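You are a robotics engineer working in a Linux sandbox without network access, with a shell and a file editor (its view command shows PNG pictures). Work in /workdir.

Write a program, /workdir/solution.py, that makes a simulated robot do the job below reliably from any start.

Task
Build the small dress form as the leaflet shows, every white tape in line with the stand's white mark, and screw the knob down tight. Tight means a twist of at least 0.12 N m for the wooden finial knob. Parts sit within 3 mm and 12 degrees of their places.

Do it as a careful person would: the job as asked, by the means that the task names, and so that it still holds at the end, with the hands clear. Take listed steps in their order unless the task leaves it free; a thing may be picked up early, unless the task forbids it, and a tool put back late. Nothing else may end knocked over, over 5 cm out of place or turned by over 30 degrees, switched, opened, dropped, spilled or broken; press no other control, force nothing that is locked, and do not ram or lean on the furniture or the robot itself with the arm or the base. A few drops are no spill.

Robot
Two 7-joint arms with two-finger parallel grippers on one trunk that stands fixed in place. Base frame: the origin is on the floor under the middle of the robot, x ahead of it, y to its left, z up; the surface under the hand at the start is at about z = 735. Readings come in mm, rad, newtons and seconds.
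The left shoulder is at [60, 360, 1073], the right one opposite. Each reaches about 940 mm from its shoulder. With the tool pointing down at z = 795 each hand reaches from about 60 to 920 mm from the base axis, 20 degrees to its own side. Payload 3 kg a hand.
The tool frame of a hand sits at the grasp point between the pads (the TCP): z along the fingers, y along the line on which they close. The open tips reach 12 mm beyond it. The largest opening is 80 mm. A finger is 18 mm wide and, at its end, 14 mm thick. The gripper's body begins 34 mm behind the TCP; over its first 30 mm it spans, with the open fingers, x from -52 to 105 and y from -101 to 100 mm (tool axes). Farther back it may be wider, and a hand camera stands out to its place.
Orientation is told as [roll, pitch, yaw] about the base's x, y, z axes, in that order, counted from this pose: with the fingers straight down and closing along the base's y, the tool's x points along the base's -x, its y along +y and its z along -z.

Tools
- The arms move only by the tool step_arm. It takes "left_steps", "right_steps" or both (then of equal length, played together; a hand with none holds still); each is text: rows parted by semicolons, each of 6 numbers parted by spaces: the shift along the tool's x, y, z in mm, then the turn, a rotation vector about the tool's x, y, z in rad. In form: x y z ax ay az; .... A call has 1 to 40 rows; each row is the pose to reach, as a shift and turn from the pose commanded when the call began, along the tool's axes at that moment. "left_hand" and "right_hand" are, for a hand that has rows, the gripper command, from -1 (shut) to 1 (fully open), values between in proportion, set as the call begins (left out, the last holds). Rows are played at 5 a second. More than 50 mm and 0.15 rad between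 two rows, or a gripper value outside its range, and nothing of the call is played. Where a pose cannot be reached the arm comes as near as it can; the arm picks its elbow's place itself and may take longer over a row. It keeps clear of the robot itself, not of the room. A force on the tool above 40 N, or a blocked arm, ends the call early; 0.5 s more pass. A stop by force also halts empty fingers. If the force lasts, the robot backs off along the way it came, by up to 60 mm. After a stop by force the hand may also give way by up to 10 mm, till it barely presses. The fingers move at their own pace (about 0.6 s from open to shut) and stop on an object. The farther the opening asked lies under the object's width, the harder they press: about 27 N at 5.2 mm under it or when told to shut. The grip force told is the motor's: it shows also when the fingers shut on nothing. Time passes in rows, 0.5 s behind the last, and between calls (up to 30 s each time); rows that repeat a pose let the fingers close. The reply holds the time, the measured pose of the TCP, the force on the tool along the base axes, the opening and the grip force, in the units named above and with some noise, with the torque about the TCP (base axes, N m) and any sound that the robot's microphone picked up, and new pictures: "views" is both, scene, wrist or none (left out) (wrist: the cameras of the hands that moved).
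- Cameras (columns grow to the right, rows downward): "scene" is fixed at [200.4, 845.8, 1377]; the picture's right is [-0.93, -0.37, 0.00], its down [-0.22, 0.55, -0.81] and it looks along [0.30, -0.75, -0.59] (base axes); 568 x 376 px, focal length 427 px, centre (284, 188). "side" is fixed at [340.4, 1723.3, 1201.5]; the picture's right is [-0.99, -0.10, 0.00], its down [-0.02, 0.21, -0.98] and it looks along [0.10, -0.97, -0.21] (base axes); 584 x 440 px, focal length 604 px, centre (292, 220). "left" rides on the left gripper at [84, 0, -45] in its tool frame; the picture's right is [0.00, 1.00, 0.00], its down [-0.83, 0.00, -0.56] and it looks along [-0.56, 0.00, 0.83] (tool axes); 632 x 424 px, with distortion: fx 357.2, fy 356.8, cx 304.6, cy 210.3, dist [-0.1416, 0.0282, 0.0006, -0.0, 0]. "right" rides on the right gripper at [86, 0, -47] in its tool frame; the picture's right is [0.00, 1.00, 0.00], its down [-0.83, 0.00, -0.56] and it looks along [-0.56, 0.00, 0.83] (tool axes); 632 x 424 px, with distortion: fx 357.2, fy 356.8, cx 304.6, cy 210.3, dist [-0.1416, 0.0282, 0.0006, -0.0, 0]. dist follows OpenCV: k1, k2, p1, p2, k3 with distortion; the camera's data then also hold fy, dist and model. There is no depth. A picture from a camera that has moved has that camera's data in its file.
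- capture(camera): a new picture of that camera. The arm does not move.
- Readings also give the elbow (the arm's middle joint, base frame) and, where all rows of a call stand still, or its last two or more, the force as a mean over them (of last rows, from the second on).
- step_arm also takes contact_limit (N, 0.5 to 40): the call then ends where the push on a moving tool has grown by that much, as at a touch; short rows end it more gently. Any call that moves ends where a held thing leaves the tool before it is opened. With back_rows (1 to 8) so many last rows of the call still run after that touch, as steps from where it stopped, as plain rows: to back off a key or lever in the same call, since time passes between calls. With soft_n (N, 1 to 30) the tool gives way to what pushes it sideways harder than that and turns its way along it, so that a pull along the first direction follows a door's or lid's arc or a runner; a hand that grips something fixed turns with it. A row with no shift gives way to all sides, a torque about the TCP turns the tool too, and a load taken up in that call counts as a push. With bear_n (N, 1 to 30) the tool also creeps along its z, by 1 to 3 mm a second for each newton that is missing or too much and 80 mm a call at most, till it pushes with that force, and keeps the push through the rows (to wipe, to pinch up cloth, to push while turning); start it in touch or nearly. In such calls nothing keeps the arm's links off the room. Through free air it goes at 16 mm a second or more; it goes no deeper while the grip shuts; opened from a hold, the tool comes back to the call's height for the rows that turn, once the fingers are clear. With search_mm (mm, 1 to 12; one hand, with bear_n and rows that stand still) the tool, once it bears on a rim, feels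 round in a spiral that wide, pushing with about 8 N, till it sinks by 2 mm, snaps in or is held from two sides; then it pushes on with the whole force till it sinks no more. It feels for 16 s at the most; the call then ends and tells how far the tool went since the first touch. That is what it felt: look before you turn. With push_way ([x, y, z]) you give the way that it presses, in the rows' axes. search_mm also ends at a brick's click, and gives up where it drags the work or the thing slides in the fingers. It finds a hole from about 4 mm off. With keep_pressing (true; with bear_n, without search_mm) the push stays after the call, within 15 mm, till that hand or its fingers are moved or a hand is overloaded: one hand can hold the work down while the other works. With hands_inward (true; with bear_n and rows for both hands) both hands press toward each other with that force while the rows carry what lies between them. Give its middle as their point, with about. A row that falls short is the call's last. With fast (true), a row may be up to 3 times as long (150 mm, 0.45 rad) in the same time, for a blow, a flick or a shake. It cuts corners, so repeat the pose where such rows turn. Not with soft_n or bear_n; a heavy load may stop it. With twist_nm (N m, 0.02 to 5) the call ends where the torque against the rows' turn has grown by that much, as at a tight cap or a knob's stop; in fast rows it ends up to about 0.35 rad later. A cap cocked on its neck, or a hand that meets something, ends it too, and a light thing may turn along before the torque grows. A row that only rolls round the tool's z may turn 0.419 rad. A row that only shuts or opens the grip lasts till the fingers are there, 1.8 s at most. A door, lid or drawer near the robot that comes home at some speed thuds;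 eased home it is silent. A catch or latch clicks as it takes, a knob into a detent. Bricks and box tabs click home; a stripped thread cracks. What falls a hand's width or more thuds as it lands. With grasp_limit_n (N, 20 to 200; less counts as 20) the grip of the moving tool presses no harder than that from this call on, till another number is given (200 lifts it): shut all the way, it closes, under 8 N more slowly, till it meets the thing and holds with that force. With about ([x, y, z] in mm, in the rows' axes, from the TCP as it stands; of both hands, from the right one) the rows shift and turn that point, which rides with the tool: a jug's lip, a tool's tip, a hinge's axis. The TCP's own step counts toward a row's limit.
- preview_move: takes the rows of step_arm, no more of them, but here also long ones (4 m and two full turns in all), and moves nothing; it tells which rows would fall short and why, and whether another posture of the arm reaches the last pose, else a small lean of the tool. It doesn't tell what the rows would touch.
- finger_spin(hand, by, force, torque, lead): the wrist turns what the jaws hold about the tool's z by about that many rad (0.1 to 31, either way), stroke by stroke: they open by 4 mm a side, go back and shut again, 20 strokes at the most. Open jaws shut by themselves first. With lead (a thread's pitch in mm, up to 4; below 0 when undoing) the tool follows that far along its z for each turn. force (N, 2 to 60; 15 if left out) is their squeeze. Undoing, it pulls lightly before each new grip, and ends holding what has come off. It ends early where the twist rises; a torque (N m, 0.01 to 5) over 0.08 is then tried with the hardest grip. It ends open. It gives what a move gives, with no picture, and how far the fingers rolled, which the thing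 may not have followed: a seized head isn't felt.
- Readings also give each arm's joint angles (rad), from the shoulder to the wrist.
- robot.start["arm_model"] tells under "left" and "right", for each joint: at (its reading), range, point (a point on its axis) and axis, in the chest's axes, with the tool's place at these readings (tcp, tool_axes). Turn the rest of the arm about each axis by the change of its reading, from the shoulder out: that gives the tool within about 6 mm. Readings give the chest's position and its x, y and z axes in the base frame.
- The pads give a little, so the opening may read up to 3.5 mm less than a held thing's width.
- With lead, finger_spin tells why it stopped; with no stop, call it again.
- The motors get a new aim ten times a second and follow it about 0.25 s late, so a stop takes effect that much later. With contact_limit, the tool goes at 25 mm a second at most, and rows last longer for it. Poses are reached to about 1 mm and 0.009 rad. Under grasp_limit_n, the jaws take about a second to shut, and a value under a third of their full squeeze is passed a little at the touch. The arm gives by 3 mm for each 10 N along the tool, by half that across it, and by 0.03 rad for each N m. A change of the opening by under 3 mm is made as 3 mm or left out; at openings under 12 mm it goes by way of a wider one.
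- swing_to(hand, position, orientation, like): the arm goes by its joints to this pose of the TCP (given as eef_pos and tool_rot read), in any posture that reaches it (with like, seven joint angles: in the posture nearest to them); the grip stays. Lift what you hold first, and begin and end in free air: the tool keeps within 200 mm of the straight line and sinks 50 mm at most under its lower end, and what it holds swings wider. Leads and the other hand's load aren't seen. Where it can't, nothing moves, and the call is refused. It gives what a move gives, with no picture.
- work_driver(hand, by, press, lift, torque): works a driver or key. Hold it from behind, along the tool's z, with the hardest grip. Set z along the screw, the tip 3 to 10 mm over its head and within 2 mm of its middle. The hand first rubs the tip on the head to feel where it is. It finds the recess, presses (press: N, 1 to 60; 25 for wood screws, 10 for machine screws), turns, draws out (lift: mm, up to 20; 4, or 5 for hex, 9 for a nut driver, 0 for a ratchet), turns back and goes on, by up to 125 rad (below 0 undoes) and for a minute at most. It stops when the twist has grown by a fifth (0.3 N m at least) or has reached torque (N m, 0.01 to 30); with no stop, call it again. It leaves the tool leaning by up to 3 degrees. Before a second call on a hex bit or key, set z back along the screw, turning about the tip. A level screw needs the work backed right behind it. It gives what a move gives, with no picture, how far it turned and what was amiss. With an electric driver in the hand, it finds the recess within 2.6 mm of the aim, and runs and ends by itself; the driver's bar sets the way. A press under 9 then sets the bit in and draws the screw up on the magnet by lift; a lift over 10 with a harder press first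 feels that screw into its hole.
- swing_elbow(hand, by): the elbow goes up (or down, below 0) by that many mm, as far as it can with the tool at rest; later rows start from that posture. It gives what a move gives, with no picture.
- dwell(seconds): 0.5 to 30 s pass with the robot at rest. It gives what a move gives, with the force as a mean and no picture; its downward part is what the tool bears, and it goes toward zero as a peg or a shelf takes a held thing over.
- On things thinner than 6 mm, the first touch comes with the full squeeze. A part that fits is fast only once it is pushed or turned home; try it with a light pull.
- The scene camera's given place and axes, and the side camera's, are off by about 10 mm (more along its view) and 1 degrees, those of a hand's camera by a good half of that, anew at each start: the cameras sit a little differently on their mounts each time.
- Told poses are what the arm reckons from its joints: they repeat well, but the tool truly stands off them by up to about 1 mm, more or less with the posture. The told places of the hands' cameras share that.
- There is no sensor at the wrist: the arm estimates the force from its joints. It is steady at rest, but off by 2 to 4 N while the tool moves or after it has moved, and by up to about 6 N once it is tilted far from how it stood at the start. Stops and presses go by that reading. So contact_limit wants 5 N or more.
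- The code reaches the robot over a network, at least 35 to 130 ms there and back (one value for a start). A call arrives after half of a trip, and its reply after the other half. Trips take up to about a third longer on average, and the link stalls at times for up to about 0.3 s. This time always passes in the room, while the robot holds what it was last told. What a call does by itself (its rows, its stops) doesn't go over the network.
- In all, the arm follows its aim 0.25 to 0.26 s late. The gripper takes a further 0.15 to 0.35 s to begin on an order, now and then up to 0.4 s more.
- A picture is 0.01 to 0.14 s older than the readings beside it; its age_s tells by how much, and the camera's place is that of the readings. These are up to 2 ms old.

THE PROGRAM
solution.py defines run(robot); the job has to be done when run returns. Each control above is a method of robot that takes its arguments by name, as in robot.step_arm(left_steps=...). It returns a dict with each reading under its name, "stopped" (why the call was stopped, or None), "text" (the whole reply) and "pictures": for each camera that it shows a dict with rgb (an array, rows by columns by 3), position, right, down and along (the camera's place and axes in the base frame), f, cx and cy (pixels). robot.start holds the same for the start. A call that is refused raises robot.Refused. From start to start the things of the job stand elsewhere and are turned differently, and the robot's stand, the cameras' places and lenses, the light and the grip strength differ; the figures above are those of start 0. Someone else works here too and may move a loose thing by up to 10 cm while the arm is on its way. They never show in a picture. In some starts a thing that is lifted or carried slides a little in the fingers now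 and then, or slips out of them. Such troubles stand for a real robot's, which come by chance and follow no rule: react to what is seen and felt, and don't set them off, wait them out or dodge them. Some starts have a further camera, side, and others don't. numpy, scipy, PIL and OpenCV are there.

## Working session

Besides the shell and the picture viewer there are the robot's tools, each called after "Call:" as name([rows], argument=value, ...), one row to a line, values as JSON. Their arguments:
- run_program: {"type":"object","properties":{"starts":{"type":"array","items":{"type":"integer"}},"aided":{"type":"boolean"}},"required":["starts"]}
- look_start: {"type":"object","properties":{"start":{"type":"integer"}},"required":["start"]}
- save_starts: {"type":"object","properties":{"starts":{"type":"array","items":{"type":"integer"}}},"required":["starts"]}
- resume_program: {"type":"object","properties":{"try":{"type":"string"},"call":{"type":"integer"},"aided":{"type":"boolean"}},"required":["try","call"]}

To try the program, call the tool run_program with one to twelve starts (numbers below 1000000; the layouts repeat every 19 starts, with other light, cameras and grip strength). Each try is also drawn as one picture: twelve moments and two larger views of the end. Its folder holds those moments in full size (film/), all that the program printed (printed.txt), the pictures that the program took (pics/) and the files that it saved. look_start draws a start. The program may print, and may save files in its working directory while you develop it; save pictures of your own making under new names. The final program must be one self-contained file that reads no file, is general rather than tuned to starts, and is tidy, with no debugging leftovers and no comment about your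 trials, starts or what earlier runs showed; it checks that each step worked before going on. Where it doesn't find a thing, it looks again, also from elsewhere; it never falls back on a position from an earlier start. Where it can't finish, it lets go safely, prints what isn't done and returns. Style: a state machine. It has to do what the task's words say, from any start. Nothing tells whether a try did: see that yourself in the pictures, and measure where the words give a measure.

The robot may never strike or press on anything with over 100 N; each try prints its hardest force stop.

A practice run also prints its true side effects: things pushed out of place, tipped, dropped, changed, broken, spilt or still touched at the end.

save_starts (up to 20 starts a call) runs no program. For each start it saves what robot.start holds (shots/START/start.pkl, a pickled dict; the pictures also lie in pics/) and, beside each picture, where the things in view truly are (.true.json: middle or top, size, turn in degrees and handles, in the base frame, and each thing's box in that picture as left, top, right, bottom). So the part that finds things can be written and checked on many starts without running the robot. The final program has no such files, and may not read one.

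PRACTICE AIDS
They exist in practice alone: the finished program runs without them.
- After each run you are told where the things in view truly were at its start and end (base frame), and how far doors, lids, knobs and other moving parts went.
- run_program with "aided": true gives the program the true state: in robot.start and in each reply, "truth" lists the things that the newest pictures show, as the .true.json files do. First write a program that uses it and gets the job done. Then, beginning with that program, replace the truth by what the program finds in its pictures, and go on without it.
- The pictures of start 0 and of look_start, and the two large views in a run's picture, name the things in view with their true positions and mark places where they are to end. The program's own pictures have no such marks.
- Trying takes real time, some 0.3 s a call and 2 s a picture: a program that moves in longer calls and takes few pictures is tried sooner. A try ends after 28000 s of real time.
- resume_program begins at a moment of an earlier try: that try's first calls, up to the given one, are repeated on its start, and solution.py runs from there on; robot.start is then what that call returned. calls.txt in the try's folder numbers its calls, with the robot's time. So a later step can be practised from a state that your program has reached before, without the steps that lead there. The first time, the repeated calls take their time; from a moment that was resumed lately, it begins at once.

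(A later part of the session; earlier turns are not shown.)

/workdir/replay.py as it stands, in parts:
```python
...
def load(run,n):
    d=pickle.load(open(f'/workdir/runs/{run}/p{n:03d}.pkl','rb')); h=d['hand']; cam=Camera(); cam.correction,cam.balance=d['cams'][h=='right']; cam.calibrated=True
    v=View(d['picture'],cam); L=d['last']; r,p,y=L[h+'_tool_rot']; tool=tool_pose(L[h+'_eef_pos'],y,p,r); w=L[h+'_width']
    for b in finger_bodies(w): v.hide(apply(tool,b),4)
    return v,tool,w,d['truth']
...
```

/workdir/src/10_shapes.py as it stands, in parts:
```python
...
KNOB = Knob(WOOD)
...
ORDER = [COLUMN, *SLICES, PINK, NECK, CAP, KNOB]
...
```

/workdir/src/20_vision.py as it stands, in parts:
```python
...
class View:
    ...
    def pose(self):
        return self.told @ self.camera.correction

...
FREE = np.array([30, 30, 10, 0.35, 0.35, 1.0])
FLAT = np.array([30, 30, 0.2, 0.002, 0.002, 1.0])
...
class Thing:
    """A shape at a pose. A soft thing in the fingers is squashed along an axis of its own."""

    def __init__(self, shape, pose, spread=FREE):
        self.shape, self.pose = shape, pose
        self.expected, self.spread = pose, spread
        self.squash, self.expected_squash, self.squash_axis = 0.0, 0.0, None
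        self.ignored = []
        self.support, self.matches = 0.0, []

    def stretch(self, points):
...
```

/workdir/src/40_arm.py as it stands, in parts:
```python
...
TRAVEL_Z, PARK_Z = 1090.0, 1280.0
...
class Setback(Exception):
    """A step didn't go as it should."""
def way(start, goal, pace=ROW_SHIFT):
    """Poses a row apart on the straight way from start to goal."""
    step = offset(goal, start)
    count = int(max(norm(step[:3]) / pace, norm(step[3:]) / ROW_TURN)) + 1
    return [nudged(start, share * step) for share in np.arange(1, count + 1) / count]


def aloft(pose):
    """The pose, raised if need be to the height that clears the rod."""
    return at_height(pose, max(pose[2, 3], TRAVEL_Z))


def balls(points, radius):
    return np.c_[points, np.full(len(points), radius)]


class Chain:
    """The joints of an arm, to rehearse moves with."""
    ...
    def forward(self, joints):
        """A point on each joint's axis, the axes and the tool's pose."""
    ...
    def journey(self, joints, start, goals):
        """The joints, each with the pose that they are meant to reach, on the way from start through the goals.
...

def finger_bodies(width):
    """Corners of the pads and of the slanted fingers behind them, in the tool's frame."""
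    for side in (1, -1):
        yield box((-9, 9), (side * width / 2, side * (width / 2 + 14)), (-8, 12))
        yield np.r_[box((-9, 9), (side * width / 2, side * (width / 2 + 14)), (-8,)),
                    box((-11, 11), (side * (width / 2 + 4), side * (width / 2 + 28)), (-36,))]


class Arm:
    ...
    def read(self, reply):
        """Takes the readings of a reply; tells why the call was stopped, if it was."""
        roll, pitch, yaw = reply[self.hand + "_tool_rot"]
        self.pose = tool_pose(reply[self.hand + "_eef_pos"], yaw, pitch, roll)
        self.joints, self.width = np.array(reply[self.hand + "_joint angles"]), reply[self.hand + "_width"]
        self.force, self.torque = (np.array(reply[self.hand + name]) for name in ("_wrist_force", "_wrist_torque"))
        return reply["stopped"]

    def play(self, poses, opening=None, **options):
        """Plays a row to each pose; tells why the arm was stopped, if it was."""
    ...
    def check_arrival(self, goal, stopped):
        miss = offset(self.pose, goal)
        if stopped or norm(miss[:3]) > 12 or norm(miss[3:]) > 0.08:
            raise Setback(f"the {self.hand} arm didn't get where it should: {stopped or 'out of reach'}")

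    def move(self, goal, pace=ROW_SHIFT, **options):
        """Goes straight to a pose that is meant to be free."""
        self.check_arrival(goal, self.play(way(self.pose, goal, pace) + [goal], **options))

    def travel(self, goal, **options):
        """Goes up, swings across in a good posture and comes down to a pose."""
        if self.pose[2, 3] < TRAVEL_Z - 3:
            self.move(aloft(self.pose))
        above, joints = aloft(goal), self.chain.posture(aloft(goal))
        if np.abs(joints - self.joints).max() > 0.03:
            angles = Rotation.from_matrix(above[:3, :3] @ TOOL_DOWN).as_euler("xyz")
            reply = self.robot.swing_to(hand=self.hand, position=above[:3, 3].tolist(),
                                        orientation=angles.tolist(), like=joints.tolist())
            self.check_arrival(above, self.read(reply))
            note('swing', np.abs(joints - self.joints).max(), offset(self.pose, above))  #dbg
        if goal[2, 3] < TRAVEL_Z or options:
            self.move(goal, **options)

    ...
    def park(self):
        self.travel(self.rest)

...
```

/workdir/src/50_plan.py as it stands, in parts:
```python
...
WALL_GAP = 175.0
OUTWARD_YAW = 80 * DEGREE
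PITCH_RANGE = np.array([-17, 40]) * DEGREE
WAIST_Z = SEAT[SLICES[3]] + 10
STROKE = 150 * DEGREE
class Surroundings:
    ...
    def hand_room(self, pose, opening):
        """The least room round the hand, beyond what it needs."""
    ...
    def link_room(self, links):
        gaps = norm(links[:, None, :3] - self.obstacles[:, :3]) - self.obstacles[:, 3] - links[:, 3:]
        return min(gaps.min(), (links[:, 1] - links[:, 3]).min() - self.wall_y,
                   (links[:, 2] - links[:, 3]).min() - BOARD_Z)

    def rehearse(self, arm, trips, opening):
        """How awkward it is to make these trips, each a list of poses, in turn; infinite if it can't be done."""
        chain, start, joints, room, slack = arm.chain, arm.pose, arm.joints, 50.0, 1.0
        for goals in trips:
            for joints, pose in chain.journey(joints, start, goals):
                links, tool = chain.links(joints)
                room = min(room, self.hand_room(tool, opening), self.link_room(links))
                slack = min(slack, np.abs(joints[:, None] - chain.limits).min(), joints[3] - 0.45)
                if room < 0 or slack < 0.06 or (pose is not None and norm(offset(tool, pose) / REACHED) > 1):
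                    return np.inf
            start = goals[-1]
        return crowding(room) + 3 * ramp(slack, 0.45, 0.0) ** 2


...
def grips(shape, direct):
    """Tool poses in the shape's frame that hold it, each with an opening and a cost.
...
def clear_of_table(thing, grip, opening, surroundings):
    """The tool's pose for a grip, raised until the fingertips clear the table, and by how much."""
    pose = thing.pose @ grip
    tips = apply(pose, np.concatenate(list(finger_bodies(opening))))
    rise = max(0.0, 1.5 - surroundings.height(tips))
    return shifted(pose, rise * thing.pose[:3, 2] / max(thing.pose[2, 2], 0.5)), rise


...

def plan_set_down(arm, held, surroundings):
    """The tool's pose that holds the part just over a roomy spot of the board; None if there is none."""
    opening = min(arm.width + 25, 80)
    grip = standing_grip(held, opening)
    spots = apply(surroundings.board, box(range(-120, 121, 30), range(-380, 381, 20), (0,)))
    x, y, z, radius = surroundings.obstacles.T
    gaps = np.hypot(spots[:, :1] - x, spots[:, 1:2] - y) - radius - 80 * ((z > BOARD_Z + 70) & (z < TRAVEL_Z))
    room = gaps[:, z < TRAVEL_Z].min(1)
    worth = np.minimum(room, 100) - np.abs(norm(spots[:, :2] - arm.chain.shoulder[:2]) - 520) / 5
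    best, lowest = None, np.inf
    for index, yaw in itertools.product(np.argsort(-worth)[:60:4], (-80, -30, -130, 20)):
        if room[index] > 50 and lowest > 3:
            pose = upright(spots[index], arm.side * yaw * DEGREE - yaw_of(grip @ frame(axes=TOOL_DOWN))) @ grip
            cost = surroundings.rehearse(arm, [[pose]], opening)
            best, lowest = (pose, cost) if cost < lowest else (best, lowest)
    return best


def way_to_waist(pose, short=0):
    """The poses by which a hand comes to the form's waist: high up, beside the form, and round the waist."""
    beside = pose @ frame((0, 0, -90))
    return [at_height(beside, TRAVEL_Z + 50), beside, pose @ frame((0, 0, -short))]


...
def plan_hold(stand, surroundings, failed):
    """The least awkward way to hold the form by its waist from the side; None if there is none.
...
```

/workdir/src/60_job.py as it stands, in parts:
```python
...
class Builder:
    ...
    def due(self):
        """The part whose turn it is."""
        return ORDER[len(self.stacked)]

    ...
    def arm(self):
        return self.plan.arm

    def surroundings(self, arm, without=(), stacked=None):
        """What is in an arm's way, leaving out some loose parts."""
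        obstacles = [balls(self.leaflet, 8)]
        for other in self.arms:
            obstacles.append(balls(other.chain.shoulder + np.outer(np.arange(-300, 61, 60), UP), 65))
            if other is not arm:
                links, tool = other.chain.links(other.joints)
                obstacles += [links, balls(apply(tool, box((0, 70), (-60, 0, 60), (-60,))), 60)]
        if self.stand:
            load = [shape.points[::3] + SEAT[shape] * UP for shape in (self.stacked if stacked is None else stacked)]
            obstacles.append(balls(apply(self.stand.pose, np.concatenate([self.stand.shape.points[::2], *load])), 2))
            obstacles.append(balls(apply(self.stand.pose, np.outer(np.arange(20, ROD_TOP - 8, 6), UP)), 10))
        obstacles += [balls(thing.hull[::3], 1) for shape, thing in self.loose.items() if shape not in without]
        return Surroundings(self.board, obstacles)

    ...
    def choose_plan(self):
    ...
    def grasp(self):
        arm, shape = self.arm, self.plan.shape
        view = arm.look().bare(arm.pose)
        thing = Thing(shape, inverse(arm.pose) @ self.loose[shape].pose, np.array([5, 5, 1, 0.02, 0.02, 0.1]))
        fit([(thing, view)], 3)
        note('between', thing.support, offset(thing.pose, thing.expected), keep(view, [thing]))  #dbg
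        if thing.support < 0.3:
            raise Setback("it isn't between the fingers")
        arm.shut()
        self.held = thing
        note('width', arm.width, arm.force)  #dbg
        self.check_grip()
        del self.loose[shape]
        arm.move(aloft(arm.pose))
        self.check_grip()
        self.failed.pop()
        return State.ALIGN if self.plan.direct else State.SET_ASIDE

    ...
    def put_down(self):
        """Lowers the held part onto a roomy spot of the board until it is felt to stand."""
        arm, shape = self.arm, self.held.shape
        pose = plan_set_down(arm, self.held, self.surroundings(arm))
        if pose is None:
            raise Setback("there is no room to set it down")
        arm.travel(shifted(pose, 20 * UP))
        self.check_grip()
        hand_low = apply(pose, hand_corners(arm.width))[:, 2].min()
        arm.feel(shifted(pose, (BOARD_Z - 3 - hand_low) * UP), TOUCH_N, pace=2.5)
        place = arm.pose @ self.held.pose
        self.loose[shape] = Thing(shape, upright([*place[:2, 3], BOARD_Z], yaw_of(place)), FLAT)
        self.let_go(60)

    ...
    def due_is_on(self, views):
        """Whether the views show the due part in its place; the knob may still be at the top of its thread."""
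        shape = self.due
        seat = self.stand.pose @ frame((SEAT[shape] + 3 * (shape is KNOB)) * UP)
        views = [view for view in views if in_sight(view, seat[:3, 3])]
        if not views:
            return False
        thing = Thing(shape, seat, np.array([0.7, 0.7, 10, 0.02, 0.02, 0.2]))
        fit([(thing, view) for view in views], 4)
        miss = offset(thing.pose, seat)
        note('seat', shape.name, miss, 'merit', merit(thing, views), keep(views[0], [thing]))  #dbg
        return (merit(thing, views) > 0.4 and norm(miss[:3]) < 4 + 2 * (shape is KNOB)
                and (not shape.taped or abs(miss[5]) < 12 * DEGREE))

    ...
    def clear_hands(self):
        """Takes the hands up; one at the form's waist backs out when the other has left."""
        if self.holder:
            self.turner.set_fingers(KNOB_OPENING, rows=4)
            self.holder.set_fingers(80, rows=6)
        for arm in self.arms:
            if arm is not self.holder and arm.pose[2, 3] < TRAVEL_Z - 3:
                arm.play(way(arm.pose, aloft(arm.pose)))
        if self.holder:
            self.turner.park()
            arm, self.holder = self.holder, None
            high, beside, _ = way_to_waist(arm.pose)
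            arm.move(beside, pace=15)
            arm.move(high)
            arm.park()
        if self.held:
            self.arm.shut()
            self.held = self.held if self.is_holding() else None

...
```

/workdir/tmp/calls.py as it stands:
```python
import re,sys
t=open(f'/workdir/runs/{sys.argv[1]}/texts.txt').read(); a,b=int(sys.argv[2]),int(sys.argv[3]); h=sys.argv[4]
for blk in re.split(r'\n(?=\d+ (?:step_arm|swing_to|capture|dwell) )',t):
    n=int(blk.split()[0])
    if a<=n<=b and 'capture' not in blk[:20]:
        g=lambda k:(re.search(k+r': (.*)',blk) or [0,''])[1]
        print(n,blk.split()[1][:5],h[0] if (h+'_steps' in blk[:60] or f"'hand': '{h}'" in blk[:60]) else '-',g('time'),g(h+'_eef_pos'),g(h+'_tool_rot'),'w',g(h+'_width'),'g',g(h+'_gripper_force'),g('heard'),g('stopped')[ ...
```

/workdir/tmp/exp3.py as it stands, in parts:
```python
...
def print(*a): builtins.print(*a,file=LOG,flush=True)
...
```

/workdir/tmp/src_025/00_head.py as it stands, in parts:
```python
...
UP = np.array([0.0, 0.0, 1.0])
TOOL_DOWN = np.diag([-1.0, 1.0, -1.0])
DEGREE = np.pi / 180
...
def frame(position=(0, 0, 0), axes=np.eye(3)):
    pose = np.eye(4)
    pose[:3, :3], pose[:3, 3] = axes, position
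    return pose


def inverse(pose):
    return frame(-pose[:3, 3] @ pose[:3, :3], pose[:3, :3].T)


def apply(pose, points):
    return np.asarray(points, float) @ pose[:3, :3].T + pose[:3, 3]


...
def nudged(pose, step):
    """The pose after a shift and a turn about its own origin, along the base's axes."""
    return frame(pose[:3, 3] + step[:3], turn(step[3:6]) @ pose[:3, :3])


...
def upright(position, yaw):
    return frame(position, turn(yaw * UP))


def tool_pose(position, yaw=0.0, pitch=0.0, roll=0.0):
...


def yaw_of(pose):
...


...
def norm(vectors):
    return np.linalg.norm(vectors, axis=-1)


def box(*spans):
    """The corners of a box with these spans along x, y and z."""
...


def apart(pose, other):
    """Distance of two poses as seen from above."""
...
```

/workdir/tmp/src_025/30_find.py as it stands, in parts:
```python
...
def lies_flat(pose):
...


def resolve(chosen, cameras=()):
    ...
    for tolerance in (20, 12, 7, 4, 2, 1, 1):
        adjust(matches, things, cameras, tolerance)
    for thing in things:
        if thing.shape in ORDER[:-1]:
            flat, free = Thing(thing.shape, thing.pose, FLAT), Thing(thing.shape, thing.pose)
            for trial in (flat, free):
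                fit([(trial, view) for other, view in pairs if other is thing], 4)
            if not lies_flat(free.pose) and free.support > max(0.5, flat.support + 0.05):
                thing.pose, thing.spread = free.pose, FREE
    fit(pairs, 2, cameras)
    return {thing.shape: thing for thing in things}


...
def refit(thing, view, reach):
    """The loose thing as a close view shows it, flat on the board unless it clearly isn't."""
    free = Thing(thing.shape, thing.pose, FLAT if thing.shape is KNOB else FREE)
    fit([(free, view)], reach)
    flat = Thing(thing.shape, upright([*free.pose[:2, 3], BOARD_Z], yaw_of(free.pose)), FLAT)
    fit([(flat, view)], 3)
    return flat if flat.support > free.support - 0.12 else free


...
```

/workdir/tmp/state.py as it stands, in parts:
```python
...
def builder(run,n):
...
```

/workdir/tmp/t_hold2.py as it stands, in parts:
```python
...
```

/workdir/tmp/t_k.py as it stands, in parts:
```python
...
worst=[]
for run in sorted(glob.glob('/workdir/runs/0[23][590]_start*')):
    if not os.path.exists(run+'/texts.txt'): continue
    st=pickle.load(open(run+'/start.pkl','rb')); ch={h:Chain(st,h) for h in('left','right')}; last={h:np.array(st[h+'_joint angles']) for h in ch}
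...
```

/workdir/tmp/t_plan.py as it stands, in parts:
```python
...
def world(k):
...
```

```bash
cd /workdir/tmp && export OMP_NUM_THREADS=1 OPENBLAS_NUM_THREADS=1; sed -i "s#0\[23\]\[590\]_start\*#0[23][590]_start*#; s#run+'/texts.txt'): continue#run+'/start.pkl'): continue#" t_k.py; timeout 300 python t_k.py | tail -3; grep -n -i "no way\|refus" ../runs/030_start29/calls.txt | cut -c1-400; sed -n 58,61p ../runs/030_start29/calls.txt | cut -c1-300; grep -h "^6[0-9] swing\|^7[0-9] swing\|^8[0-9] swing" -A3 ../runs/030_start29/texts.txt | grep -v "time\|^--" | paste - - - | grep "'left'" | sed "s/{.*}//" | cut -c1-150
```

```text
[ 616.  -43. 1074.]
[ 597.  -29. 1081.]
1995 [ 3.14  3.16  3.39  3.39 19.1  27.37 30.81 84.72] [213.62 215.14 218.31 219.34 222.83 237.75 243.15 247.02]
58 137.8 s step_arm
59 140.1 s step_arm
60 141.3 s step_arm
61 144.2 s swing_to
61 swing_to  	left_eef_pos: [449.6, 480.3, 1279.6]	left_tool_rot: [0.002, 0.002, -1.569]
63 swing_to  	left_eef_pos: [478.5, 90.0, 1130.2]	left_tool_rot: [-0.002, 0.423, -0.01]
65 swing_to  	left_eef_pos: [658.3, 90.5, 1129.4]	left_tool_rot: [0.002, 0.419, 0.0]
67 swing_to  	left_eef_pos: [659.2, 327.1, 1130.1]	left_tool_rot: [0.174, 0.421, -0.004]
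69 swing_to  	left_eef_pos: [479.5, 327.8, 1129.7]	left_tool_rot: [0.174, 0.421, -0.002]
71 swing_to  	left_eef_pos: [450.9, 480.3, 1279.8]	left_tool_rot: [-0.004, -0.002, -1.567]
82 swing_to  	left_eef_pos: [578.2, -14.8, 1090.1]	left_tool_rot: [-0.004, 0.487, -0.525]
89 swing_to  	left_eef_pos: [450.6, 480.2, 1280.3]	left_tool_rot: [-0.001, 0.002, -1.574]
```

```bash
cd /workdir && python - <<'EOF'
p='src/20_vision.py'; s=open(p).read()
s=s.replace('''    """A shape at a pose. A soft thing in the fingers is squashed along an axis of its own."""
''','''    """A shape at a pose that is known to within a spread; pictures tell nothing of a round thing's yaw.

    A soft thing in the fingers is squashed along an axis of its own.
    """
''')
s=s.replace("        self.expected, self.spread = pose, spread\n","        self.expected, self.spread = pose, spread if shape.tape is not None else np.r_[spread[:5], 0.002]\n")
open(p,'w').write(s)
p='src/30_find.py'; s=open(p).read()
s=s.replace("return flat if flat.support > free.support - 0.12 else free","return flat if lies_flat(free.pose) or flat.support > free.support - 0.12 else free")
s=s.replace("                thing.pose, thing.spread = free.pose, FREE\n","                thing.pose, thing.spread = free.pose, free.spread\n")
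open(p,'w').write(s)
p='src/40_arm.py'; s=open(p).read()
s=s.replace('''    def travel(self, goal, **options):
        """Goes up, swings across in a good posture and comes down to a pose."""
        if self.pose[2, 3] < TRAVEL_Z - 3:
            self.move(aloft(self.pose))
''','''    def rise(self):
        """Goes straight up to the height that clears the rod; a stretched arm leans the tool to get there."""
        axis = np.cross(self.pose[:3, 3] - self.chain.shoulder, UP)
        for lean in (0.0, 0.2, 0.2):
            if self.pose[2, 3] < TRAVEL_Z - 3:
                goal = nudged(aloft(self.pose), np.r_[0, 0, 0, lean * axis / norm(axis)])
                if stopped := self.play(way(self.pose, goal) + [goal]):
                    raise Setback(stopped)
        self.check_arrival(aloft(self.pose), None)

    def travel(self, goal, **options):
        """Goes up, swings across in a good posture and comes down to a pose."""
        self.rise()
''')
open(p,'w').write(s)
p='src/50_plan.py'; s=open(p).read()
s=s.replace("joints[3] - 0.45)","joints[3] - STRETCHED_ELBOW)").replace("OUTWARD_YAW = 80 * DEGREE\n","OUTWARD_YAW = 80 * DEGREE\nSTRETCHED_ELBOW = 0.72\n")
s=s.replace("def plan_set_down(arm, held, surroundings):","def plan_set_down(arm, held, surroundings, tries):").replace("np.argsort(-worth)[:60:4]","np.argsort(-worth)[tries:60:4]")
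open(p,'w').write(s)
p='src/60_job.py'; s=open(p).read()
s=s.replace("plan_set_down(arm, self.held, self.surroundings(arm))","plan_set_down(arm, self.held, self.surroundings(arm), self.tries[shape])")
s=s.replace("        arm.move(aloft(arm.pose))\n","        arm.rise()\n")
s=s.replace('''            if arm is not self.holder and arm.pose[2, 3] < TRAVEL_Z - 3:
                arm.play(way(arm.pose, aloft(arm.pose)))
''','''            if arm is not self.holder:
                arm.rise()
''')
s=s.replace('''            obstacles.append(balls(other.chain.shoulder + np.outer(np.arange(-300, 61, 60), UP), 65))
            if other is not arm:
                links, tool = other.chain.links(other.joints)
                obstacles += [links, balls(apply(tool, box((0, 70), (-60, 0, 60), (-60,))), 60)]
''','''            obstacles.append(balls(other.chain.shoulder + np.outer(np.arange(-300, 61, 60), UP), 65))
            if other is not arm:
                links, tool = other.chain.links(other.joints)
                upper_arm = balls(np.linspace(other.chain.shoulder, links[0, :3], 6), 140)
                obstacles += [upper_arm, links, balls(apply(tool, box((0, 70), (-60, 0, 60), (-60,))), 60)]
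''')
s=s.replace("norm(miss[:3]) < 4 + 2 * (shape is KNOB)","norm(miss[:3]) < 6.5")
open(p,'w').write(s)
EOF
python build.py; export OMP_NUM_THREADS=1 OPENBLAS_NUM_THREADS=1; (timeout 500 python tmp/t_plan.py 0 1 2 3 4 5 6 7 8 9 > tmp/o1.txt &  timeout 500 python tmp/t_plan.py 10 11 12 13 14 15 16 17 18 > tmp/o2.txt; wait); cat tmp/o1.txt tmp/o2.txt
```

```text
1800 lines
0 2 s col:r7 pur:r49 blu:l-48 tea:r-143 gre:l-81 yel:r66p14 ora:l-171 red:r43 pin:r43 nec:l-94 nec:l-101 kno:r55
1 10 s col:r77 pur:l-75p28 ASIDE blu:l-7 tea:r-24 gre:l-6 ASIDE yel:r142p-7 ora:l-102 red:l44p14 pin:r40 nec:r-7p14 nec:l-42p28 ASIDE kno:r60p40 ASIDE
2 3 s col:r44 pur:r36p14 blu:l-125 tea:r56p14 gre:l40 yel:r-109 ora:l124 red:l9 pin:r-19p14 neck NONE nec:l-58 kno:r89 ASIDE
3 6 s col:l6p14 pur:r6p28 ASIDE blu:l57 tea:l-176p14 gre:l-153p14 yel:r2 ora:r123 red:l7p28 ASIDE pin:r22 nec:r-68 nec:r-155 kno:l7
4 2 s col:r138 pur:r-65 ASIDE blu:l-105 tea:l174 gre:l-84 yel:r-60p7 ora:l165 red:l-75p14 pin:r23 nec:l-180p25 nec:l-73 kno:r46
5 8 s col:r75 pur:l-66 blu:l-38 tea:l-142 ASIDE gre:l33 ASIDE yel:r67 ora:r6 red:l-75p40 ASIDE pin:r110 nec:r173 nec:l44p40 ASIDE kno:l-70
6 5 s col:r66 pur:r-9 blu:l15 tea:r-8 gre:l137 yel:r49p-7 ora:l36 red:r141 pin:r122 nec:l-54 nec:r115p-16 ASIDE kno:l-82p-16 ASIDE
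7 1 s col:r26 pur:r-79 blu:l-43 tea:r60 gre:l-104 yel:r12 ora:l46 red:l46 pin:r16 nec:r-9 nec:l-44 kno:r39
8 3 s col:l-168 pur:r28p14 blu:l15 tea:l-114 ASIDE gre:l156 ASIDE yel:r-3 ora:r134 red:r147 pin:r72 nec:r-92 nec:r-63 kno:r62
9 6 s col:l-128 pur:l64p14 blu:l-74 tea:r147p-16 ASIDE gre:l-5 ASIDE yel:l-134 ora:r-96 red:l9p28 ASIDE pin:r177p40 ASIDE nec:r106 nec:l-163 kno:r127
10 5 s col:r-69 pur:r-5 blu:r104 tea:r-9 gre:r-83p28 ASIDE yel:r-23 ora:r171 red:r119 pin:r32 nec:r-36 nec:r101 kno:r102
11 3 s col:r29 pur:r-88 blu:l-175 tea:r110 gre:l-60 yel:r5p14 ora:l14 red:l-8 pin:r-33p14 nec:l-149p13 nec:l-90 kno:r-52
12 2 s col:r102 pur:r-65 blu:l93 tea:l-123 gre:r-49 yel:l-147 ora:l-11 red:r-9 pin:r97 nec:r-14 nec:r137 kno:l-84
13 6 s col:r77 pur:r-54p28 ASIDE blu:l32 tea:l7 gre:l-5 ASIDE yel:r-42 ora:l-122p-16 ASIDE red:l5 pin:r65 nec:r-45 nec:l0 kno:r-128
14 3 s col:l-106 pur:l-10 blu:l-147 tea:l-21 gre:l14 ASIDE yel:r127 ora:r64p14 red:l-50 pin:r-88p29 ASIDE nec:l167 nec:l6 kno:r140
15 3 s col:l-151 pur:r66 blu:l-93 tea:l-84 gre:r-3p14 yel:r158 ora:r-177 red:r-178 pin:r-71 nec:r33 nec:l-127 kno:l-1
16 4 s col:l-174 pur:r61 blu:l-35 tea:l-56 gre:l-100 ASIDE yel:r45p6 ora:l21 red:l36 pin:r152 nec:r138 nec:l-166 kno:r55p28 ASIDE
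17 2 s col:l20p14 pur:r39 blu:l-12 tea:r57 gre:l72 yel:r13 ora:r14 red:l-25 pin:r18 nec:l-121 nec:r180p22 kno:r62
18 2 s col:l171 pur:r7 blu:l-79 tea:l146 gre:l-10 yel:r-61p6 ora:l-59 red:r-129 pin:r23 nec:r90p-8 nec:l-46 ASIDE kno:r-49
```

```bash
cd /workdir; export OMP_NUM_THREADS=1 OPENBLAS_NUM_THREADS=1; (timeout 500 python tmp/t_hold2.py 0 1 2 3 4 5 6 7 8 9 > tmp/o1.txt &  timeout 500 python tmp/t_hold2.py 10 11 12 13 14 15 16 17 18 > tmp/o2.txt; wait); cat tmp/o1.txt tmp/o2.txt | sed 's/(1\.[0-9])//g'
```

```text
0 [506.   8.] l22 l-90 r110 r130(2.5) r-30 l-10 r10 l30 l-130(2.7) l-110
1 [329.  39.] r101s(2.3) r102s(2.2) r110 r130 r150(3.4) r-10 r10(2.0) l30 l-130(2.4) l-110
2 [520. -60.] l-0 r90 l-70 r-50 r-30 l-10 l10 l30 r50(2.8) l-110
3 [472.  73.] r104 r90 r110 l40LEN(0.7) r-18s r-10 r10 l30 l50 r70
4 [474. -13.] l-9 l-90 r110 r130(2.4) r-30 l-10 l10 l30 l-130(2.9) l-110
5 [471. 108.] r-3s r90 r110 r118s(2.3) r72LENs r-10 r10 r30(2.3) l50 l-110
6 [573. -58.] l-0 l-90 l-70 r-50 r-30 l-10 l10 l30 r50(2.1) r70
7 [613. -28.] r91 r90 r110 r-50 r-30 l-10 l10 l30 r50(2.3) r70
8 [464. -77.] l-115 l-90 r110 r-50 l-30(2.5) l-10 l10 l18s l-118s l-110
9 [470.  40.] r-0 r90 r110(2.1) r-50(3.7) r-30(2.4) r-10 r10 l30 l50(2.3) r70
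10 [ 578. -181.] l-103 l-90 l-70 l-62s(3.3) l-30(2.9) l-10 l10 l30 r50(2.7) l-110
11 [503. -22.] l24 r90 l-70 r130(3.1) r-30 l-10 l10 l30 l-130(3.0) l-110
12 [484.  86.] l-88 l-90 r110 r130 r138s(2.2) r-10 r10 l30 l50 r70
13 [504. -40.] r129(3.3) r90 l-70 r-50 r-30 l-10 l10 l30 r50(3.0) l-110
14 [ 572. -145.] l3 r90 l-70 r-50(3.4) r-30 l-10 l10 l30 r50(2.1) r70
15 [469. -36.] l15 l-90 r110 r130(2.6) r-30 l-10 l10 l30(2.0) l-130(2.2) l-110
16 [524. -34.] r81 r90 l-70 r-50 r-30 l-10 l10 l30 l-130 l-110
17 [401. 207.] r92 r90 r110 r130 r150(2.0) l-100LEN r22s r30 r38s(2.4) l-110(3.5)
18 [570. -60.] l-0 l-90 l-70 r-50 r-30 l-10 l10 l30 r50(2.1) r70
```

```bash
cd /workdir; export OMP_NUM_THREADS=1 OPENBLAS_NUM_THREADS=1; sed -i 's/links\[0, :3\], 6), 140)/links[0, :3], 6), 125)/' src/60_job.py; timeout 200 python tmp/t_hold2.py 3 5 17 | sed 's/(1\.[0-9])//g'; grep -h "plan .* neck [TF]\|plan .*knob" runs/025_start2/log.txt; cat tmp/t_why.py; timeout 200 python tmp/t_why.py 2 neck | awk '{$1=$1};1' | head -60
```

```text
3 [472.  73.] r104 r90 r110 l40LEN(0.7) r-18s r-10 r10 l30 l50 r70
5 [471. 108.] r-15 r90 r110 r118s(2.3) r72LENs r-10 r10 r30(2.3) l50 l-110
17 [401. 207.] r92 r90 r110 r130 r150(2.0) l-100LEN r22s r30 r38s(2.4) l-110(3.5)
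 51  121  218 plan left neck False 38.00 [287.7 -368.6 753.0 0.0 1.8 -1.3]
 92  205  309 plan right knob False 38.80 [517.6 -149.2 760.0 0.0 -0.0 66.7]
329  605  658 plan left neck True 38.00 [472.6 139.8 754.5 0.0 0.0 -117.9]
365  660  706 plan right knob True 38.80 [568.7 -298.1 760.0 0.0 -0.0 29.5]
import sys; sys.path.insert(0,'.'); sys.path.insert(0,'tmp')
from t_plan import *
k=int(sys.argv[1]); sh=[s for s in ORDER if s.name.startswith(sys.argv[2])][0]
b=world(k); th=b.loose[sh]; print(th.pose.round(2)); print([(s.name,t.pose[:2,3].round()) for s,t in b.loose.items() if apart(t.pose,th.pose)<200], b.board[:2,3])
for arm in b.arms:
    around=b.surroundings(arm,[sh])
    for grip,op,cost in grips(sh,False):
        pose,rise=clear_of_table(th,grip,op,around); room=around.hand_room(pose,op)
        if room>0 and rise<7 and op>35:
            why='ok'; chain=arm.chain
            for joints,p in chain.journey(arm.joints,arm.pose,[pose]):
                links,tool=chain.links(joints); h=around.hand_room(tool,op); l=around.link_room(links); sl=np.abs(joints[:,None]-chain.limits).min(1)
                if h<0 or l<0 or sl.min()<.06 or joints[3]<.51 or (p is not None and norm(offset(tool,p)/REACHED)>1):
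                    why='hand %.0f link %.0f slack j%d %.2f miss %s at %s'%(h,l,sl.argmin()+1,sl.min(),p is not None and norm(offset(tool,p)/REACHED).round(1),tool[:3,3].round()); break
            print(arm.hand,Rotation.from_matrix(pose[:3,:3]@TOOL_DOWN).as_euler('xyz',True).round(),'rise %.1f'%rise,why)
[[-8.8000e-01 0.0000e+00 -4.7000e-01 2.9476e+02]
[-0.0000e+00 -1.0000e+00 0.0000e+00 -3.6900e+02]
[-4.7000e-01 0.0000e+00 8.8000e-01 7.4094e+02]
[ 0.0000e+00 0.0000e+00 0.0000e+00 1.0000e+00]]
[('teal slice', array([ 383., -230.])), ('yellow slice', array([ 373., -446.])), ('neck', array([ 295., -369.]))] [475. -60.]
left [ 0. 28. 180.] rise 4.5 hand -10 link -68 slack j4 1.01 miss 0.0 at [ 286. -369. 1090.]
left [ 0. 42. 180.] rise 4.6 hand -35 link -82 slack j2 1.08 miss 0.0 at [ 286. -369. 1090.]
left [ 0. 12. 180.] rise 3.3 hand 43 link -37 slack j4 0.85 miss 0.0 at [ 287. -369. 1090.]
left [ 0. -14. -0.] rise 3.5 hand -15 link -42 slack j7 0.71 miss 0.0 at [ 287. -369. 1090.]
left [ 0. 0. -0.] rise 1.6 hand -7 link -2 slack j4 0.65 miss 0.0 at [ 288. -369. 1090.]
left [ 0. 12. -0.] rise 3.3 hand -17 link -12 slack j4 0.44 miss 3.3 at [ 285. -363. 1088.]
right [ 0. 28. 180.] rise 4.5 hand 50 link -7 slack j2 0.00 miss 40.1 at [ 277. -368. 1168.]
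right [ 0. 42. 180.] rise 4.6 hand 50 link -7 slack j2 0.00 miss 53.1 at [ 291. -369. 1196.]
right [ 0. 12. 180.] rise 3.3 hand 50 link -7 slack j4 0.03 miss 0.0 at [ 287. -369. 1090.]
right [ 0. -14. -0.] rise 3.5 hand 35 link -12 slack j4 0.01 miss 0.0 at [ 287. -369. 1090.]
right [ 0. 0. -0.] rise 1.6 hand 50 link -2 slack j4 0.05 miss 0.0 at [ 288. -369. 1048.]
right [ 0. 12. -0.] rise 3.3 hand 45 link -6 slack j4 0.01 miss 0.0 at [ 287. -369. 965.]
```

```bash
cd /workdir; export OMP_NUM_THREADS=1 OPENBLAS_NUM_THREADS=1; python - <<'EOF'
p='src/60_job.py'; s=open(p).read()
old=s[s.index("            obstacles.append(balls(other.chain.shoulder"):s.index("        if self.stand:\n            load")]
s=s.replace(old,'''            obstacles.append(balls(other.chain.shoulder + np.outer(np.arange(-300, 61, 60), UP), 65))
            if other is not arm:
                obstacles.append(other.chain.bulk(other.joints))
''')
open(p,'w').write(s)
p='src/40_arm.py'; s=open(p).read()
s=s.replace('''

def finger_bodies(width):''','''
    def bulk(self, joints):
        """Balls round all that the other arm has to keep clear of, from the shoulder to the hand."""
        links, tool = self.links(joints)
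        shoulder = self.shoulder + np.outer(np.arange(-120, 121, 60), self.forward(joints)[1][1])
        return np.r_[balls(shoulder, 85), links, balls(apply(tool, box((0, 70), (-60, 0, 60), (-60,))), 60)]


def finger_bodies(width):''')
open(p,'w').write(s)
EOF
cd tmp; cat > t_k.py <<'EOF'
import state,re
from state import *
state.note=lambda *a:None
np.set_printoptions(precision=2,suppress=True,linewidth=150)
b=builder('030_start24',325); around={arm: b.surroundings(arm, stacked=ORDER) for arm in b.arms}
h=plan_hold(b.stand,around,[]); print(h.arm.hand,(b.stand.pose@h.grip)[:3,2]); arm=b.arms[1]
goals=way_to_waist(b.stand.pose@tool_pose((0, 0, WAIST_Z), 90 * DEGREE, 89 * DEGREE) @ frame((0, 0, -4)),20); print(goals[0][:3,2:].T)
print([round(around[arm].link_room(arm.chain.links(j)[0])) for j,p in arm.chain.journey(arm.joints,arm.pose,goals) if p is not None and p[2,3]<1150])
EOF
python t_k.py; cd ..; timeout 200 python tmp/t_hold2.py 3 5 17 | sed 's/(1\.[0-9])//g';  timeout 200 python tmp/t_plan.py 1 2 3 6 9
```

```text
left [-0.25 -0.97 -0.02]
[[   0.97   -0.25   -0.02]
 [ 379.81  131.55 1140.  ]]
[-37, -37, -61, -63, -42, -44, -37, -13, 14, 42]
3 [472.  73.] r104 r90 r110 l40LEN(0.7) r60LEN(2.5) r2s r10 l30 l50 r70
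5 [471. 108.] l-105LEN(0.7) r90 r110 r118s(2.3) r72LENs r2s(3.0) r10 r30(2.3) l50 l-110
17 [401. 207.] r92 r90 r110 r130 r150(2.0) l-100LEN r100LEN(0.8) r42s(3.1) r38s(2.4) l-110(3.5)
1 11 s col:r77 pur:l-75p28 ASIDE blu:l-7 tea:r-24 gre:l-6 ASIDE yel:r142p-7 ora:l-102 red:l44p14 pin:r40 nec:r-7p14 nec:l-42p28 ASIDE kno:r60p40 ASIDE
2 3 s col:r44 pur:r36p14 blu:l-125 tea:r56p14 gre:l40 yel:r-109 ora:l124 red:l9 pin:r-19p14 neck NONE nec:l-58 kno:r89 ASIDE
3 6 s col:l6p14 pur:r6p28 ASIDE blu:l57 tea:l-176p14 gre:l-153p14 yel:r2 ora:r123 red:l7p28 ASIDE pin:r22 nec:r-68 nec:r-155 kno:l7
6 5 s col:r66 pur:r-9 blu:l15 tea:r-8 gre:l137 yel:r49p-7 ora:l36 red:r141 pin:r122 nec:l-54 nec:r115p-16 ASIDE kno:r-22p14 ASIDE
9 9 s col:l-128 pur:l64p14 blu:l-74 tea:r147p-16 ASIDE gre:l-5 ASIDE yel:l46p28 ASIDE ora:l-96p28 ASIDE red:l9p28 ASIDE pin:r177p40 ASIDE nec:r106 nec:l-163 kno:r127
```

```bash
cd /workdir/tmp; export OMP_NUM_THREADS=1 OPENBLAS_NUM_THREADS=1; cat > t_k.py <<'EOF'
import state,re,ast
from state import *
np.set_printoptions(precision=1,suppress=True,linewidth=150)
rows=[]
for run in sorted(glob.glob('/workdir/runs/0[23][3590]_start*')):
    if not os.path.exists(run+'/start.pkl'): continue
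    st=pickle.load(open(run+'/start.pkl','rb')); ch={h:Chain(st,h) for h in('left','right')}
    for blk in re.split(r'\n(?=\d+ (?:step_arm|swing_to|capture|dwell) )',open(run+'/texts.txt').read()):
        if 'capture' in blk[:20]: continue
        now={h:np.array(ast.literal_eval(m[1])) for h in ch if (m:=re.search(h+r'_joint angles: (.*)',blk))}
        for h,o in(('left','right'),('right','left')):
            if len(now)<2: continue
            L,tool=ch[h].links(now[h]); ax=ch[o].forward(now[o])[1][1]
            d=[(norm(L[:,None,:3]-(ch[o].shoulder+np.outer(np.linspace(-a,a,5),ax)))-L[:,3:]).min() for a in(0,60,120)]
            rows.append((d,run.split('/')[-1],blk.split()[0],h,'MEET' if 'would meet' in blk else '',tool[:3,3]))
seen=set()
for r in sorted(rows,key=lambda r:r[0][1]):
    if (r[1],r[4]) not in seen and len(seen)<9: seen.add((r[1],r[4])); print(np.array(r[0]),*r[1:])
print([r[1:4] for r in rows if r[4]][:10])
EOF
timeout 400 python t_k.py; cd ..; sed -i 's/joints\[3\]<.51/joints[3]<.78/' tmp/t_why.py; timeout 100 python tmp/t_why.py 2 neck | grep left
```

```text
[101.8  66.8  32.2] 023_start5 179 left MEET [ 304.3 -139.3  923.3]
[100.9  79.1  47.1] 025_start2 53 left  [ 286.2 -368.6  815.1]
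[113.9  85.2  43.7] 030_start22 220 right  [309.5 358.3 814.6]
[128.1  85.8  59.4] 030_start20 356 left  [ 269.9 -292.9  820.2]
[143.4  88.   38.4] 030_start24 328 right MEET [ 379.3  132.2 1123.7]
[143.4  88.1  38.5] 030_start24 329 right  [ 379.3  132.2 1123.7]
[141.3  92.7  55.2] 025_start5 139 left  [ 269.  -265.5  814.7]
[123.9  93.2  65. ] 029_start16 315 left  [ 311.2 -331.7  819.4]
[163.5 113.   70.7] 023_start5 52 left  [ 271.2 -259.2  816.1]
[('023_start5', '179', 'left'), ('023_start5', '179', 'right'), ('030_start24', '328', 'left'), ('030_start24', '328', 'right')]
left [  0.  28. 180.] rise 4.5 hand 23 link -10 slack j2 1.05 miss 0.0 at [ 286. -369. 1048.]
left [  0.  42. 180.] rise 4.6 hand 18 link -12 slack j2 1.08 miss 0.0 at [ 286. -369. 1090.]
left [  0.  12. 180.] rise 3.3 hand 32 link -28 slack j2 0.96 miss 0.0 at [ 287. -369.  965.]
left [  0. -14.  -0.] rise 3.5 hand -3 link -4 slack j7 0.67 miss 0.0 at [ 287. -369. 1007.]
left [ 0.  0. -0.] rise 1.6 hand 9 link 13 slack j4 0.65 miss 0.0 at [ 288. -369. 1090.]
left [ 0. 12. -0.] rise 3.3 hand 3 link -12 slack j4 0.44 miss 3.3 at [ 285. -363. 1088.]
```

```bash
cd /workdir; export OMP_NUM_THREADS=1 OPENBLAS_NUM_THREADS=1; sed -i 's/balls(shoulder, 85)/balls(shoulder, 42)/' src/40_arm.py; sed -i 's/joints\[3\] - STRETCHED_ELBOW)/0.6 * (joints[3] - STRETCHED_ELBOW))/; s/^STRETCHED_ELBOW = 0.72/STRETCHED_ELBOW = 0.52/' src/50_plan.py; (timeout 500 python tmp/t_plan.py 0 1 2 3 4 5 6 7 8 9 10 11 12 13 14 15 16 17 18 > tmp/o1.txt &  timeout 500 python tmp/t_hold2.py 0 1 2 3 4 5 6 7 8 9 10 11 12 13 14 15 16 17 18 > tmp/o2.txt; wait); grep -c NONE tmp/o1.txt; awk '{print $1, gsub(/ASIDE/,"")}' tmp/o1.txt | paste -s; sed -n 3p tmp/o1.txt; grep "LEN\|NONE" tmp/o2.txt | sed 's/(1\.[0-9])//g'; awk '{print $1,$4}'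 tmp/o2.txt | paste -s
```

```text
1
0 0	1 3	2 1	3 0	4 1	5 3	6 2	7 0	8 1	9 4	10 1	11 0	12 0	13 1	14 2	15 0	16 1	17 0	18 1
2 3 s col:r44 pur:r36p14 blu:l-125 tea:r56p14 gre:l40 yel:r-109 ora:l124 red:l9 pin:r-19p14 neck NONE nec:l-58 kno:r89 ASIDE
3 [472.  73.] r104 r90 r110 l40LEN(0.7) r60LEN(2.5) r-10 r10 l30 l50 r70
5 [471. 108.] r-3s r90 r110 r118s(2.3) r72LENs r2s r10 r30(2.3) l50 l-110
8 [464. -77.] l-115 l-90 r110 r-50 l-30(2.5) l-10 l10 r120LEN l-118s l-110
17 [401. 207.] r92 r90 r110 r130 r150(2.0) l-100LEN r22s(2.3) r30 r38s(2.4) l-110(3.5)
0 l22(1.6)	1 r101s(2.3)	2 l-0(1.6)	3 r104(1.6)	4 l-9(1.8)	5 r-3s(1.8)	6 l-0(1.6)	7 r91(1.6)	8 l-115(1.6)	9 r-0(1.6)	10 -181.]	11 l24(1.6)	12 l-88(1.6)	13 r129(3.3)	14 -145.]	15 l15(1.6)	16 r81(1.6)	17 r92(1.7)	18 l-0(1.6)
```

```bash
cd /workdir; export OMP_NUM_THREADS=1 OPENBLAS_NUM_THREADS=1; sed -i 's/joints\[3\]<.78/joints[3]<.62/; s/slack j%d %.2f miss/q4 %.2f slack j%d %.2f miss/; s/%(h,l,sl.argmin/%(h,l,joints[3],sl.argmin/' tmp/t_why.py; timeout 100 python tmp/t_why.py 2 neck | tail -13; grep -h -A12 "plan .* neck F" runs/025_start2/log.txt | cut -c1-170; grep -h "neck \[" runs/025_start2/log.txt | head -1; python tmp/calls.py 025_start2 52 60 left | cut -c1-90
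```

```text
[('teal slice', array([ 383., -230.])), ('yellow slice', array([ 373., -446.])), ('neck', array([ 295., -369.]))] [475. -60.]
left [  0.  28. 180.] rise 4.5 hand 39 link -6 q4 1.20 slack j2 1.05 miss 0.0 at [ 286. -369. 1048.]
left [  0.  42. 180.] rise 4.6 hand 18 link -9 q4 1.20 slack j2 1.08 miss 0.0 at [ 286. -369. 1090.]
left [  0.  12. 180.] rise 3.3 hand 50 link -2 q4 1.21 slack j2 0.96 miss 0.0 at [ 287. -369.  965.]
left [  0. -14.  -0.] rise 3.5 hand 20 link -6 q4 1.23 slack j7 0.65 miss 0.0 at [ 287. -369.  965.]
left [ 0.  0. -0.] rise 1.6 hand 50 link -8 q4 1.17 slack j2 0.75 miss 0.0 at [ 288. -369.  838.]
left [ 0. 12. -0.] rise 3.3 hand 43 link -12 q4 0.54 slack j4 0.44 miss 3.3 at [ 285. -363. 1088.]
right [  0.  28. 180.] rise 4.5 hand 50 link -7 q4 3.04 slack j2 0.00 miss 40.1 at [ 277. -368. 1168.]
right [  0.  42. 180.] rise 4.6 hand 50 link -7 q4 3.04 slack j2 0.00 miss 53.1 at [ 291. -369. 1196.]
right [  0.  12. 180.] rise 3.3 hand 50 link -7 q4 3.00 slack j4 0.03 miss 0.0 at [ 287. -369. 1090.]
right [  0. -14.  -0.] rise 3.5 hand 35 link -12 q4 3.02 slack j4 0.01 miss 0.0 at [ 287. -369. 1090.]
right [ 0.  0. -0.] rise 1.6 hand 50 link -2 q4 2.99 slack j4 0.05 miss 0.0 at [ 288. -369. 1048.]
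right [ 0. 12. -0.] rise 3.3 hand 45 link -6 q4 3.03 slack j4 0.01 miss 0.0 at [ 287. -369.  965.]
 51  121  218 plan left neck False 38.00 [287.7 -368.6 753.0 0.0 1.8 -1.3]
 51  121  218 APPROACH
 52  129  221 swing 0.04 [0.7 -0.1 -0.1 0.1 -0.1 -0.0]
 54  132  224 seen neck [289.1 -369.5 751.0] yaw 175 tilt 25 s0.86 ERR [-1.9 -0.5 3.0]  T28 merit 0.86 k054_neck.jpg
 56  135  226 GRASP
 57  135  227 between 0.33 [2.1 0.2 0.6 0.1 -0.1 1.7] k057_neck.jpg
 58  138  229 width 19.20 [-0.6 -4.3 1.3]
 59  141  232 SET_ASIDE
 60  141  233 held neck [290.1 -368.5 1083.8] yaw 173 tilt 28 s0.43 ERR [-1.9 0.5 2.8]  T26 slid [-2.8 -0.1 -0.4 0.3 -2.7 -0.2] 19.20 k060_neck.jpg
 60  141  233 RECOVER
 62  145  236 LOOK_ROUND
 63  150  241 swing 0.02 [0.4 0.8 0.0 -0.1 -0.2 -0.1]
 64  151  242 swing 0.03 [0.0 0.2 -0.1 -0.1 -0.2 0.2]
 50   90  198   neck [290.2 -368.6 748.0] yaw 179 tilt 26 s0.00 ERR [-0.8 0.4 0.0]  T28
52 swing l 129.4 [287.5, -368.7, 1089.9] [0.001, 0.03, -0.024] w 80.0 g 0.0  
53 step_ l 131.9 [286.0, -368.8, 815.2] [-0.002, 0.033, -0.024] w 37.5 g 0.0  
55 step_ l 133.0 [286.5, -369.5, 787.6] [0.021, 0.045, -0.089] w 37.5 g 0.1  
56 step_ l 135.1 [286.9, -369.0, 755.9] [0.021, 0.045, -0.087] w 37.5 g 0.0  
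58 step_ l 138.4 [286.8, -368.9, 756.4] [0.021, 0.045, -0.087] w 19.2 g 17.8  
59 step_ l 141.3 [287.5, -368.2, 1089.0] [0.023, 0.046, -0.087] w 19.2 g 17.2  
```

```bash
cd /workdir; export OMP_NUM_THREADS=1 OPENBLAS_NUM_THREADS=1; sed -i 's/balls(shoulder, 42)/balls(shoulder, 28)/' src/40_arm.py; cat > tmp/t_rand.py <<'EOF'
import sys,time; sys.path.insert(0,'.'); sys.path.insert(0,'tmp')
from t_plan import *
def play(b):
    out=[]; tries=Counter()
    while len(b.stacked)<len(ORDER):
        p=b.choose_plan()
        if not p: t=b.loose[b.due]; return out+['NONE %s at %s yaw %.0f near %s'%(b.due.name,t.pose[:2,3].round(),yaw_of(t.pose)/DEGREE,sorted(round(apart(o.pose,t.pose)) for o in [b.stand,*b.loose.values()])[1:3])]
        th=b.loose.pop(p.shape)
        if p.direct: b.stacked.append(p.shape); continue
        tries[p.shape]+=1
        if tries[p.shape]>3: return out+['LOOP '+p.shape.name]
        arm=p.arm; pose=th.pose@p.grip; J=list(arm.chain.journey(arm.joints,arm.pose,[pose,aloft(pose)])); arm.joints,arm.pose=J[-1]; arm.width=p.opening-15
        held=Thing(p.shape,inverse(p.grip)); spot=plan_set_down(arm,held,b.surroundings(arm),tries[p.shape]-1)
        if spot is None: return out+['NOSPOT '+p.shape.name]
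        P=spot@held.pose; b.loose[p.shape]=Thing(p.shape,upright([*P[:2,3],741],yaw_of(P)),FLAT); arm.park(); out.append(p.shape.name[:3])
    h=plan_hold(b.stand,{a:b.surroundings(a,stacked=ORDER) for a in b.arms},[])
    return out+['NOHOLD' if not h else 'len' if abs(h.grip[0,2])>.7 else 'ok']
if __name__=='__main__':
  for seed in range(int(sys.argv[1]),int(sys.argv[2])):
    rng=np.random.default_rng(seed); b=world(seed%19); t0=time.time()
    if seed>=19:
        b.stand.pose=upright(b.stand.pose[:3,3]+[*rng.uniform(-25,25,2),0],rng.uniform(-3.2,3.2)); placed=[(b.stand.pose[:2,3],56)]
        for sh in ORDER:
            while True:
                xy=apply(b.board,[rng.uniform(-165,165),rng.uniform(-430,430),0])[:2]; r=sh.size[0]/2
                if all(norm(xy-q)>r+s+8 for q,s in placed) and not (len(b.leaflet) and norm(b.leaflet[b.leaflet[:,2]<740,:2]-xy).min()<r+25): break
            placed.append((xy,r)); b.loose[sh]=Thing(sh,upright([*xy,741],rng.uniform(-3.2,3.2) if sh.taped else 0),FLAT)
    print(seed,seed%19,'%.0fs'%(time.time()-t0),*play(b),flush=True)
EOF
(timeout 540 python tmp/t_rand.py 0 40 > tmp/o1.txt &  timeout 540 python tmp/t_rand.py 40 80 > tmp/o2.txt; wait); cat tmp/o1.txt tmp/o2.txt | wc -l; cat tmp/o1.txt tmp/o2.txt | grep -v " ok$"
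```

```text
80
23 4 0s pin NONE red slice at [594. -12.] yaw -98 near [110, 208]
37 18 0s NONE knob at [679. -15.] yaw 0 near [105]
42 4 0s tea NONE purple slice at [632. 215.] yaw 105 near [112, 113]
47 9 0s col NONE neck at [533. -23.] yaw 0 near [91, 172]
53 15 0s yel kno NONE blue slice at [642. 212.] yaw -76 near [174, 243]
55 17 0s len
```

```bash
cd /workdir; export OMP_NUM_THREADS=1 OPENBLAS_NUM_THREADS=1; cat > tmp/t_none.py <<'EOF'
import sys; sys.path.insert(0,'.'); sys.path.insert(0,'tmp')
from t_plan import *
for k,name,x,y,yaw,seed in ((4,'red',594,-12,-98,23),(18,'knob',679,-15,0,37),(4,'purple',632,215,105,42),(9,'neck',533,-23,0,47),(15,'blue',642,212,-76,53)):
    rng=np.random.default_rng(seed); b=world(k); b.stand.pose=upright(b.stand.pose[:3,3]+[*rng.uniform(-25,25,2),0],rng.uniform(-3.2,3.2))
    sh=[s for s in ORDER if s.name.startswith(name)][0]; b.stacked=ORDER[:ORDER.index(sh)]; th=Thing(sh,upright([x,y,741],yaw*DEGREE)); b.loose={sh:th}
    foot=b.leaflet[b.leaflet[:,2]<740]; print(name,'stand',(b.stand.pose[:2,3]-[x,y]).round(),'leaflet',(foot[norm(foot[:,:2]-[x,y]).argmin(),:2]-[x,y]).round())
    res=[]
    for arm in b.arms:
        around=b.surroundings(arm,[sh])
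        for grip,op,cost in grips(sh,False):
            pose,rise=clear_of_table(th,grip,op,around); room=around.hand_room(pose,op)
            if rise<7:
                worst=room; why='hand'
                if room>-12:
                  for joints,p in arm.chain.journey(arm.joints,arm.pose,[pose]):
                    links,tool=arm.chain.links(joints); sl=np.abs(joints[:,None]-arm.chain.limits).min(1)
                    for v,w in ((around.hand_room(tool,op),'hand on way'),(around.link_room(links),'link'),(100*(sl.min()-.06),'joint%d'%(sl.argmin()+1)),(100*(joints[3]-.62),'stretch')):
                        if v<worst: worst,why=v,w+' z%.0f'%tool[2,3]
                res.append((worst,why,arm.hand,Rotation.from_matrix(pose[:3,:3]@TOOL_DOWN).as_euler('xyz',True).round()[1:]))
    for r in sorted(res,key=lambda r:-r[0])[:6:2]: print('    %.0f'%r[0],*r[1:])
EOF
timeout 500 python tmp/t_none.py
```

```text
red stand [-110.    6.] leaflet [135.  20.]
    0 hand left [40. 52.]
    -4 hand on way z757 right [ 40. -68.]
    -6 hand left [28. 52.]
knob stand [-99. -37.] leaflet [85.  5.]
    -12 hand left [-16. 150.]
    -12 hand right [-16. 150.]
    -14 hand left [  14. -150.]
purple stand [-144. -231.] leaflet [71.  7.]
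    -5 hand left [  40. -105.]
    -6 hand left [ 14. 135.]
    -9 hand left [-16. -45.]
neck stand [-51.  76.] leaflet [79.  2.]
    -4 hand left [  40. -120.]
    -10 hand right [-16.  90.]
    -12 hand on way z757 left [  28. -120.]
blue stand [-197. -237.] leaflet [80. 11.]
    -2 hand left [  40. -106.]
    -4 hand left [  28. -106.]
    -4 hand left [-16. -46.]
```

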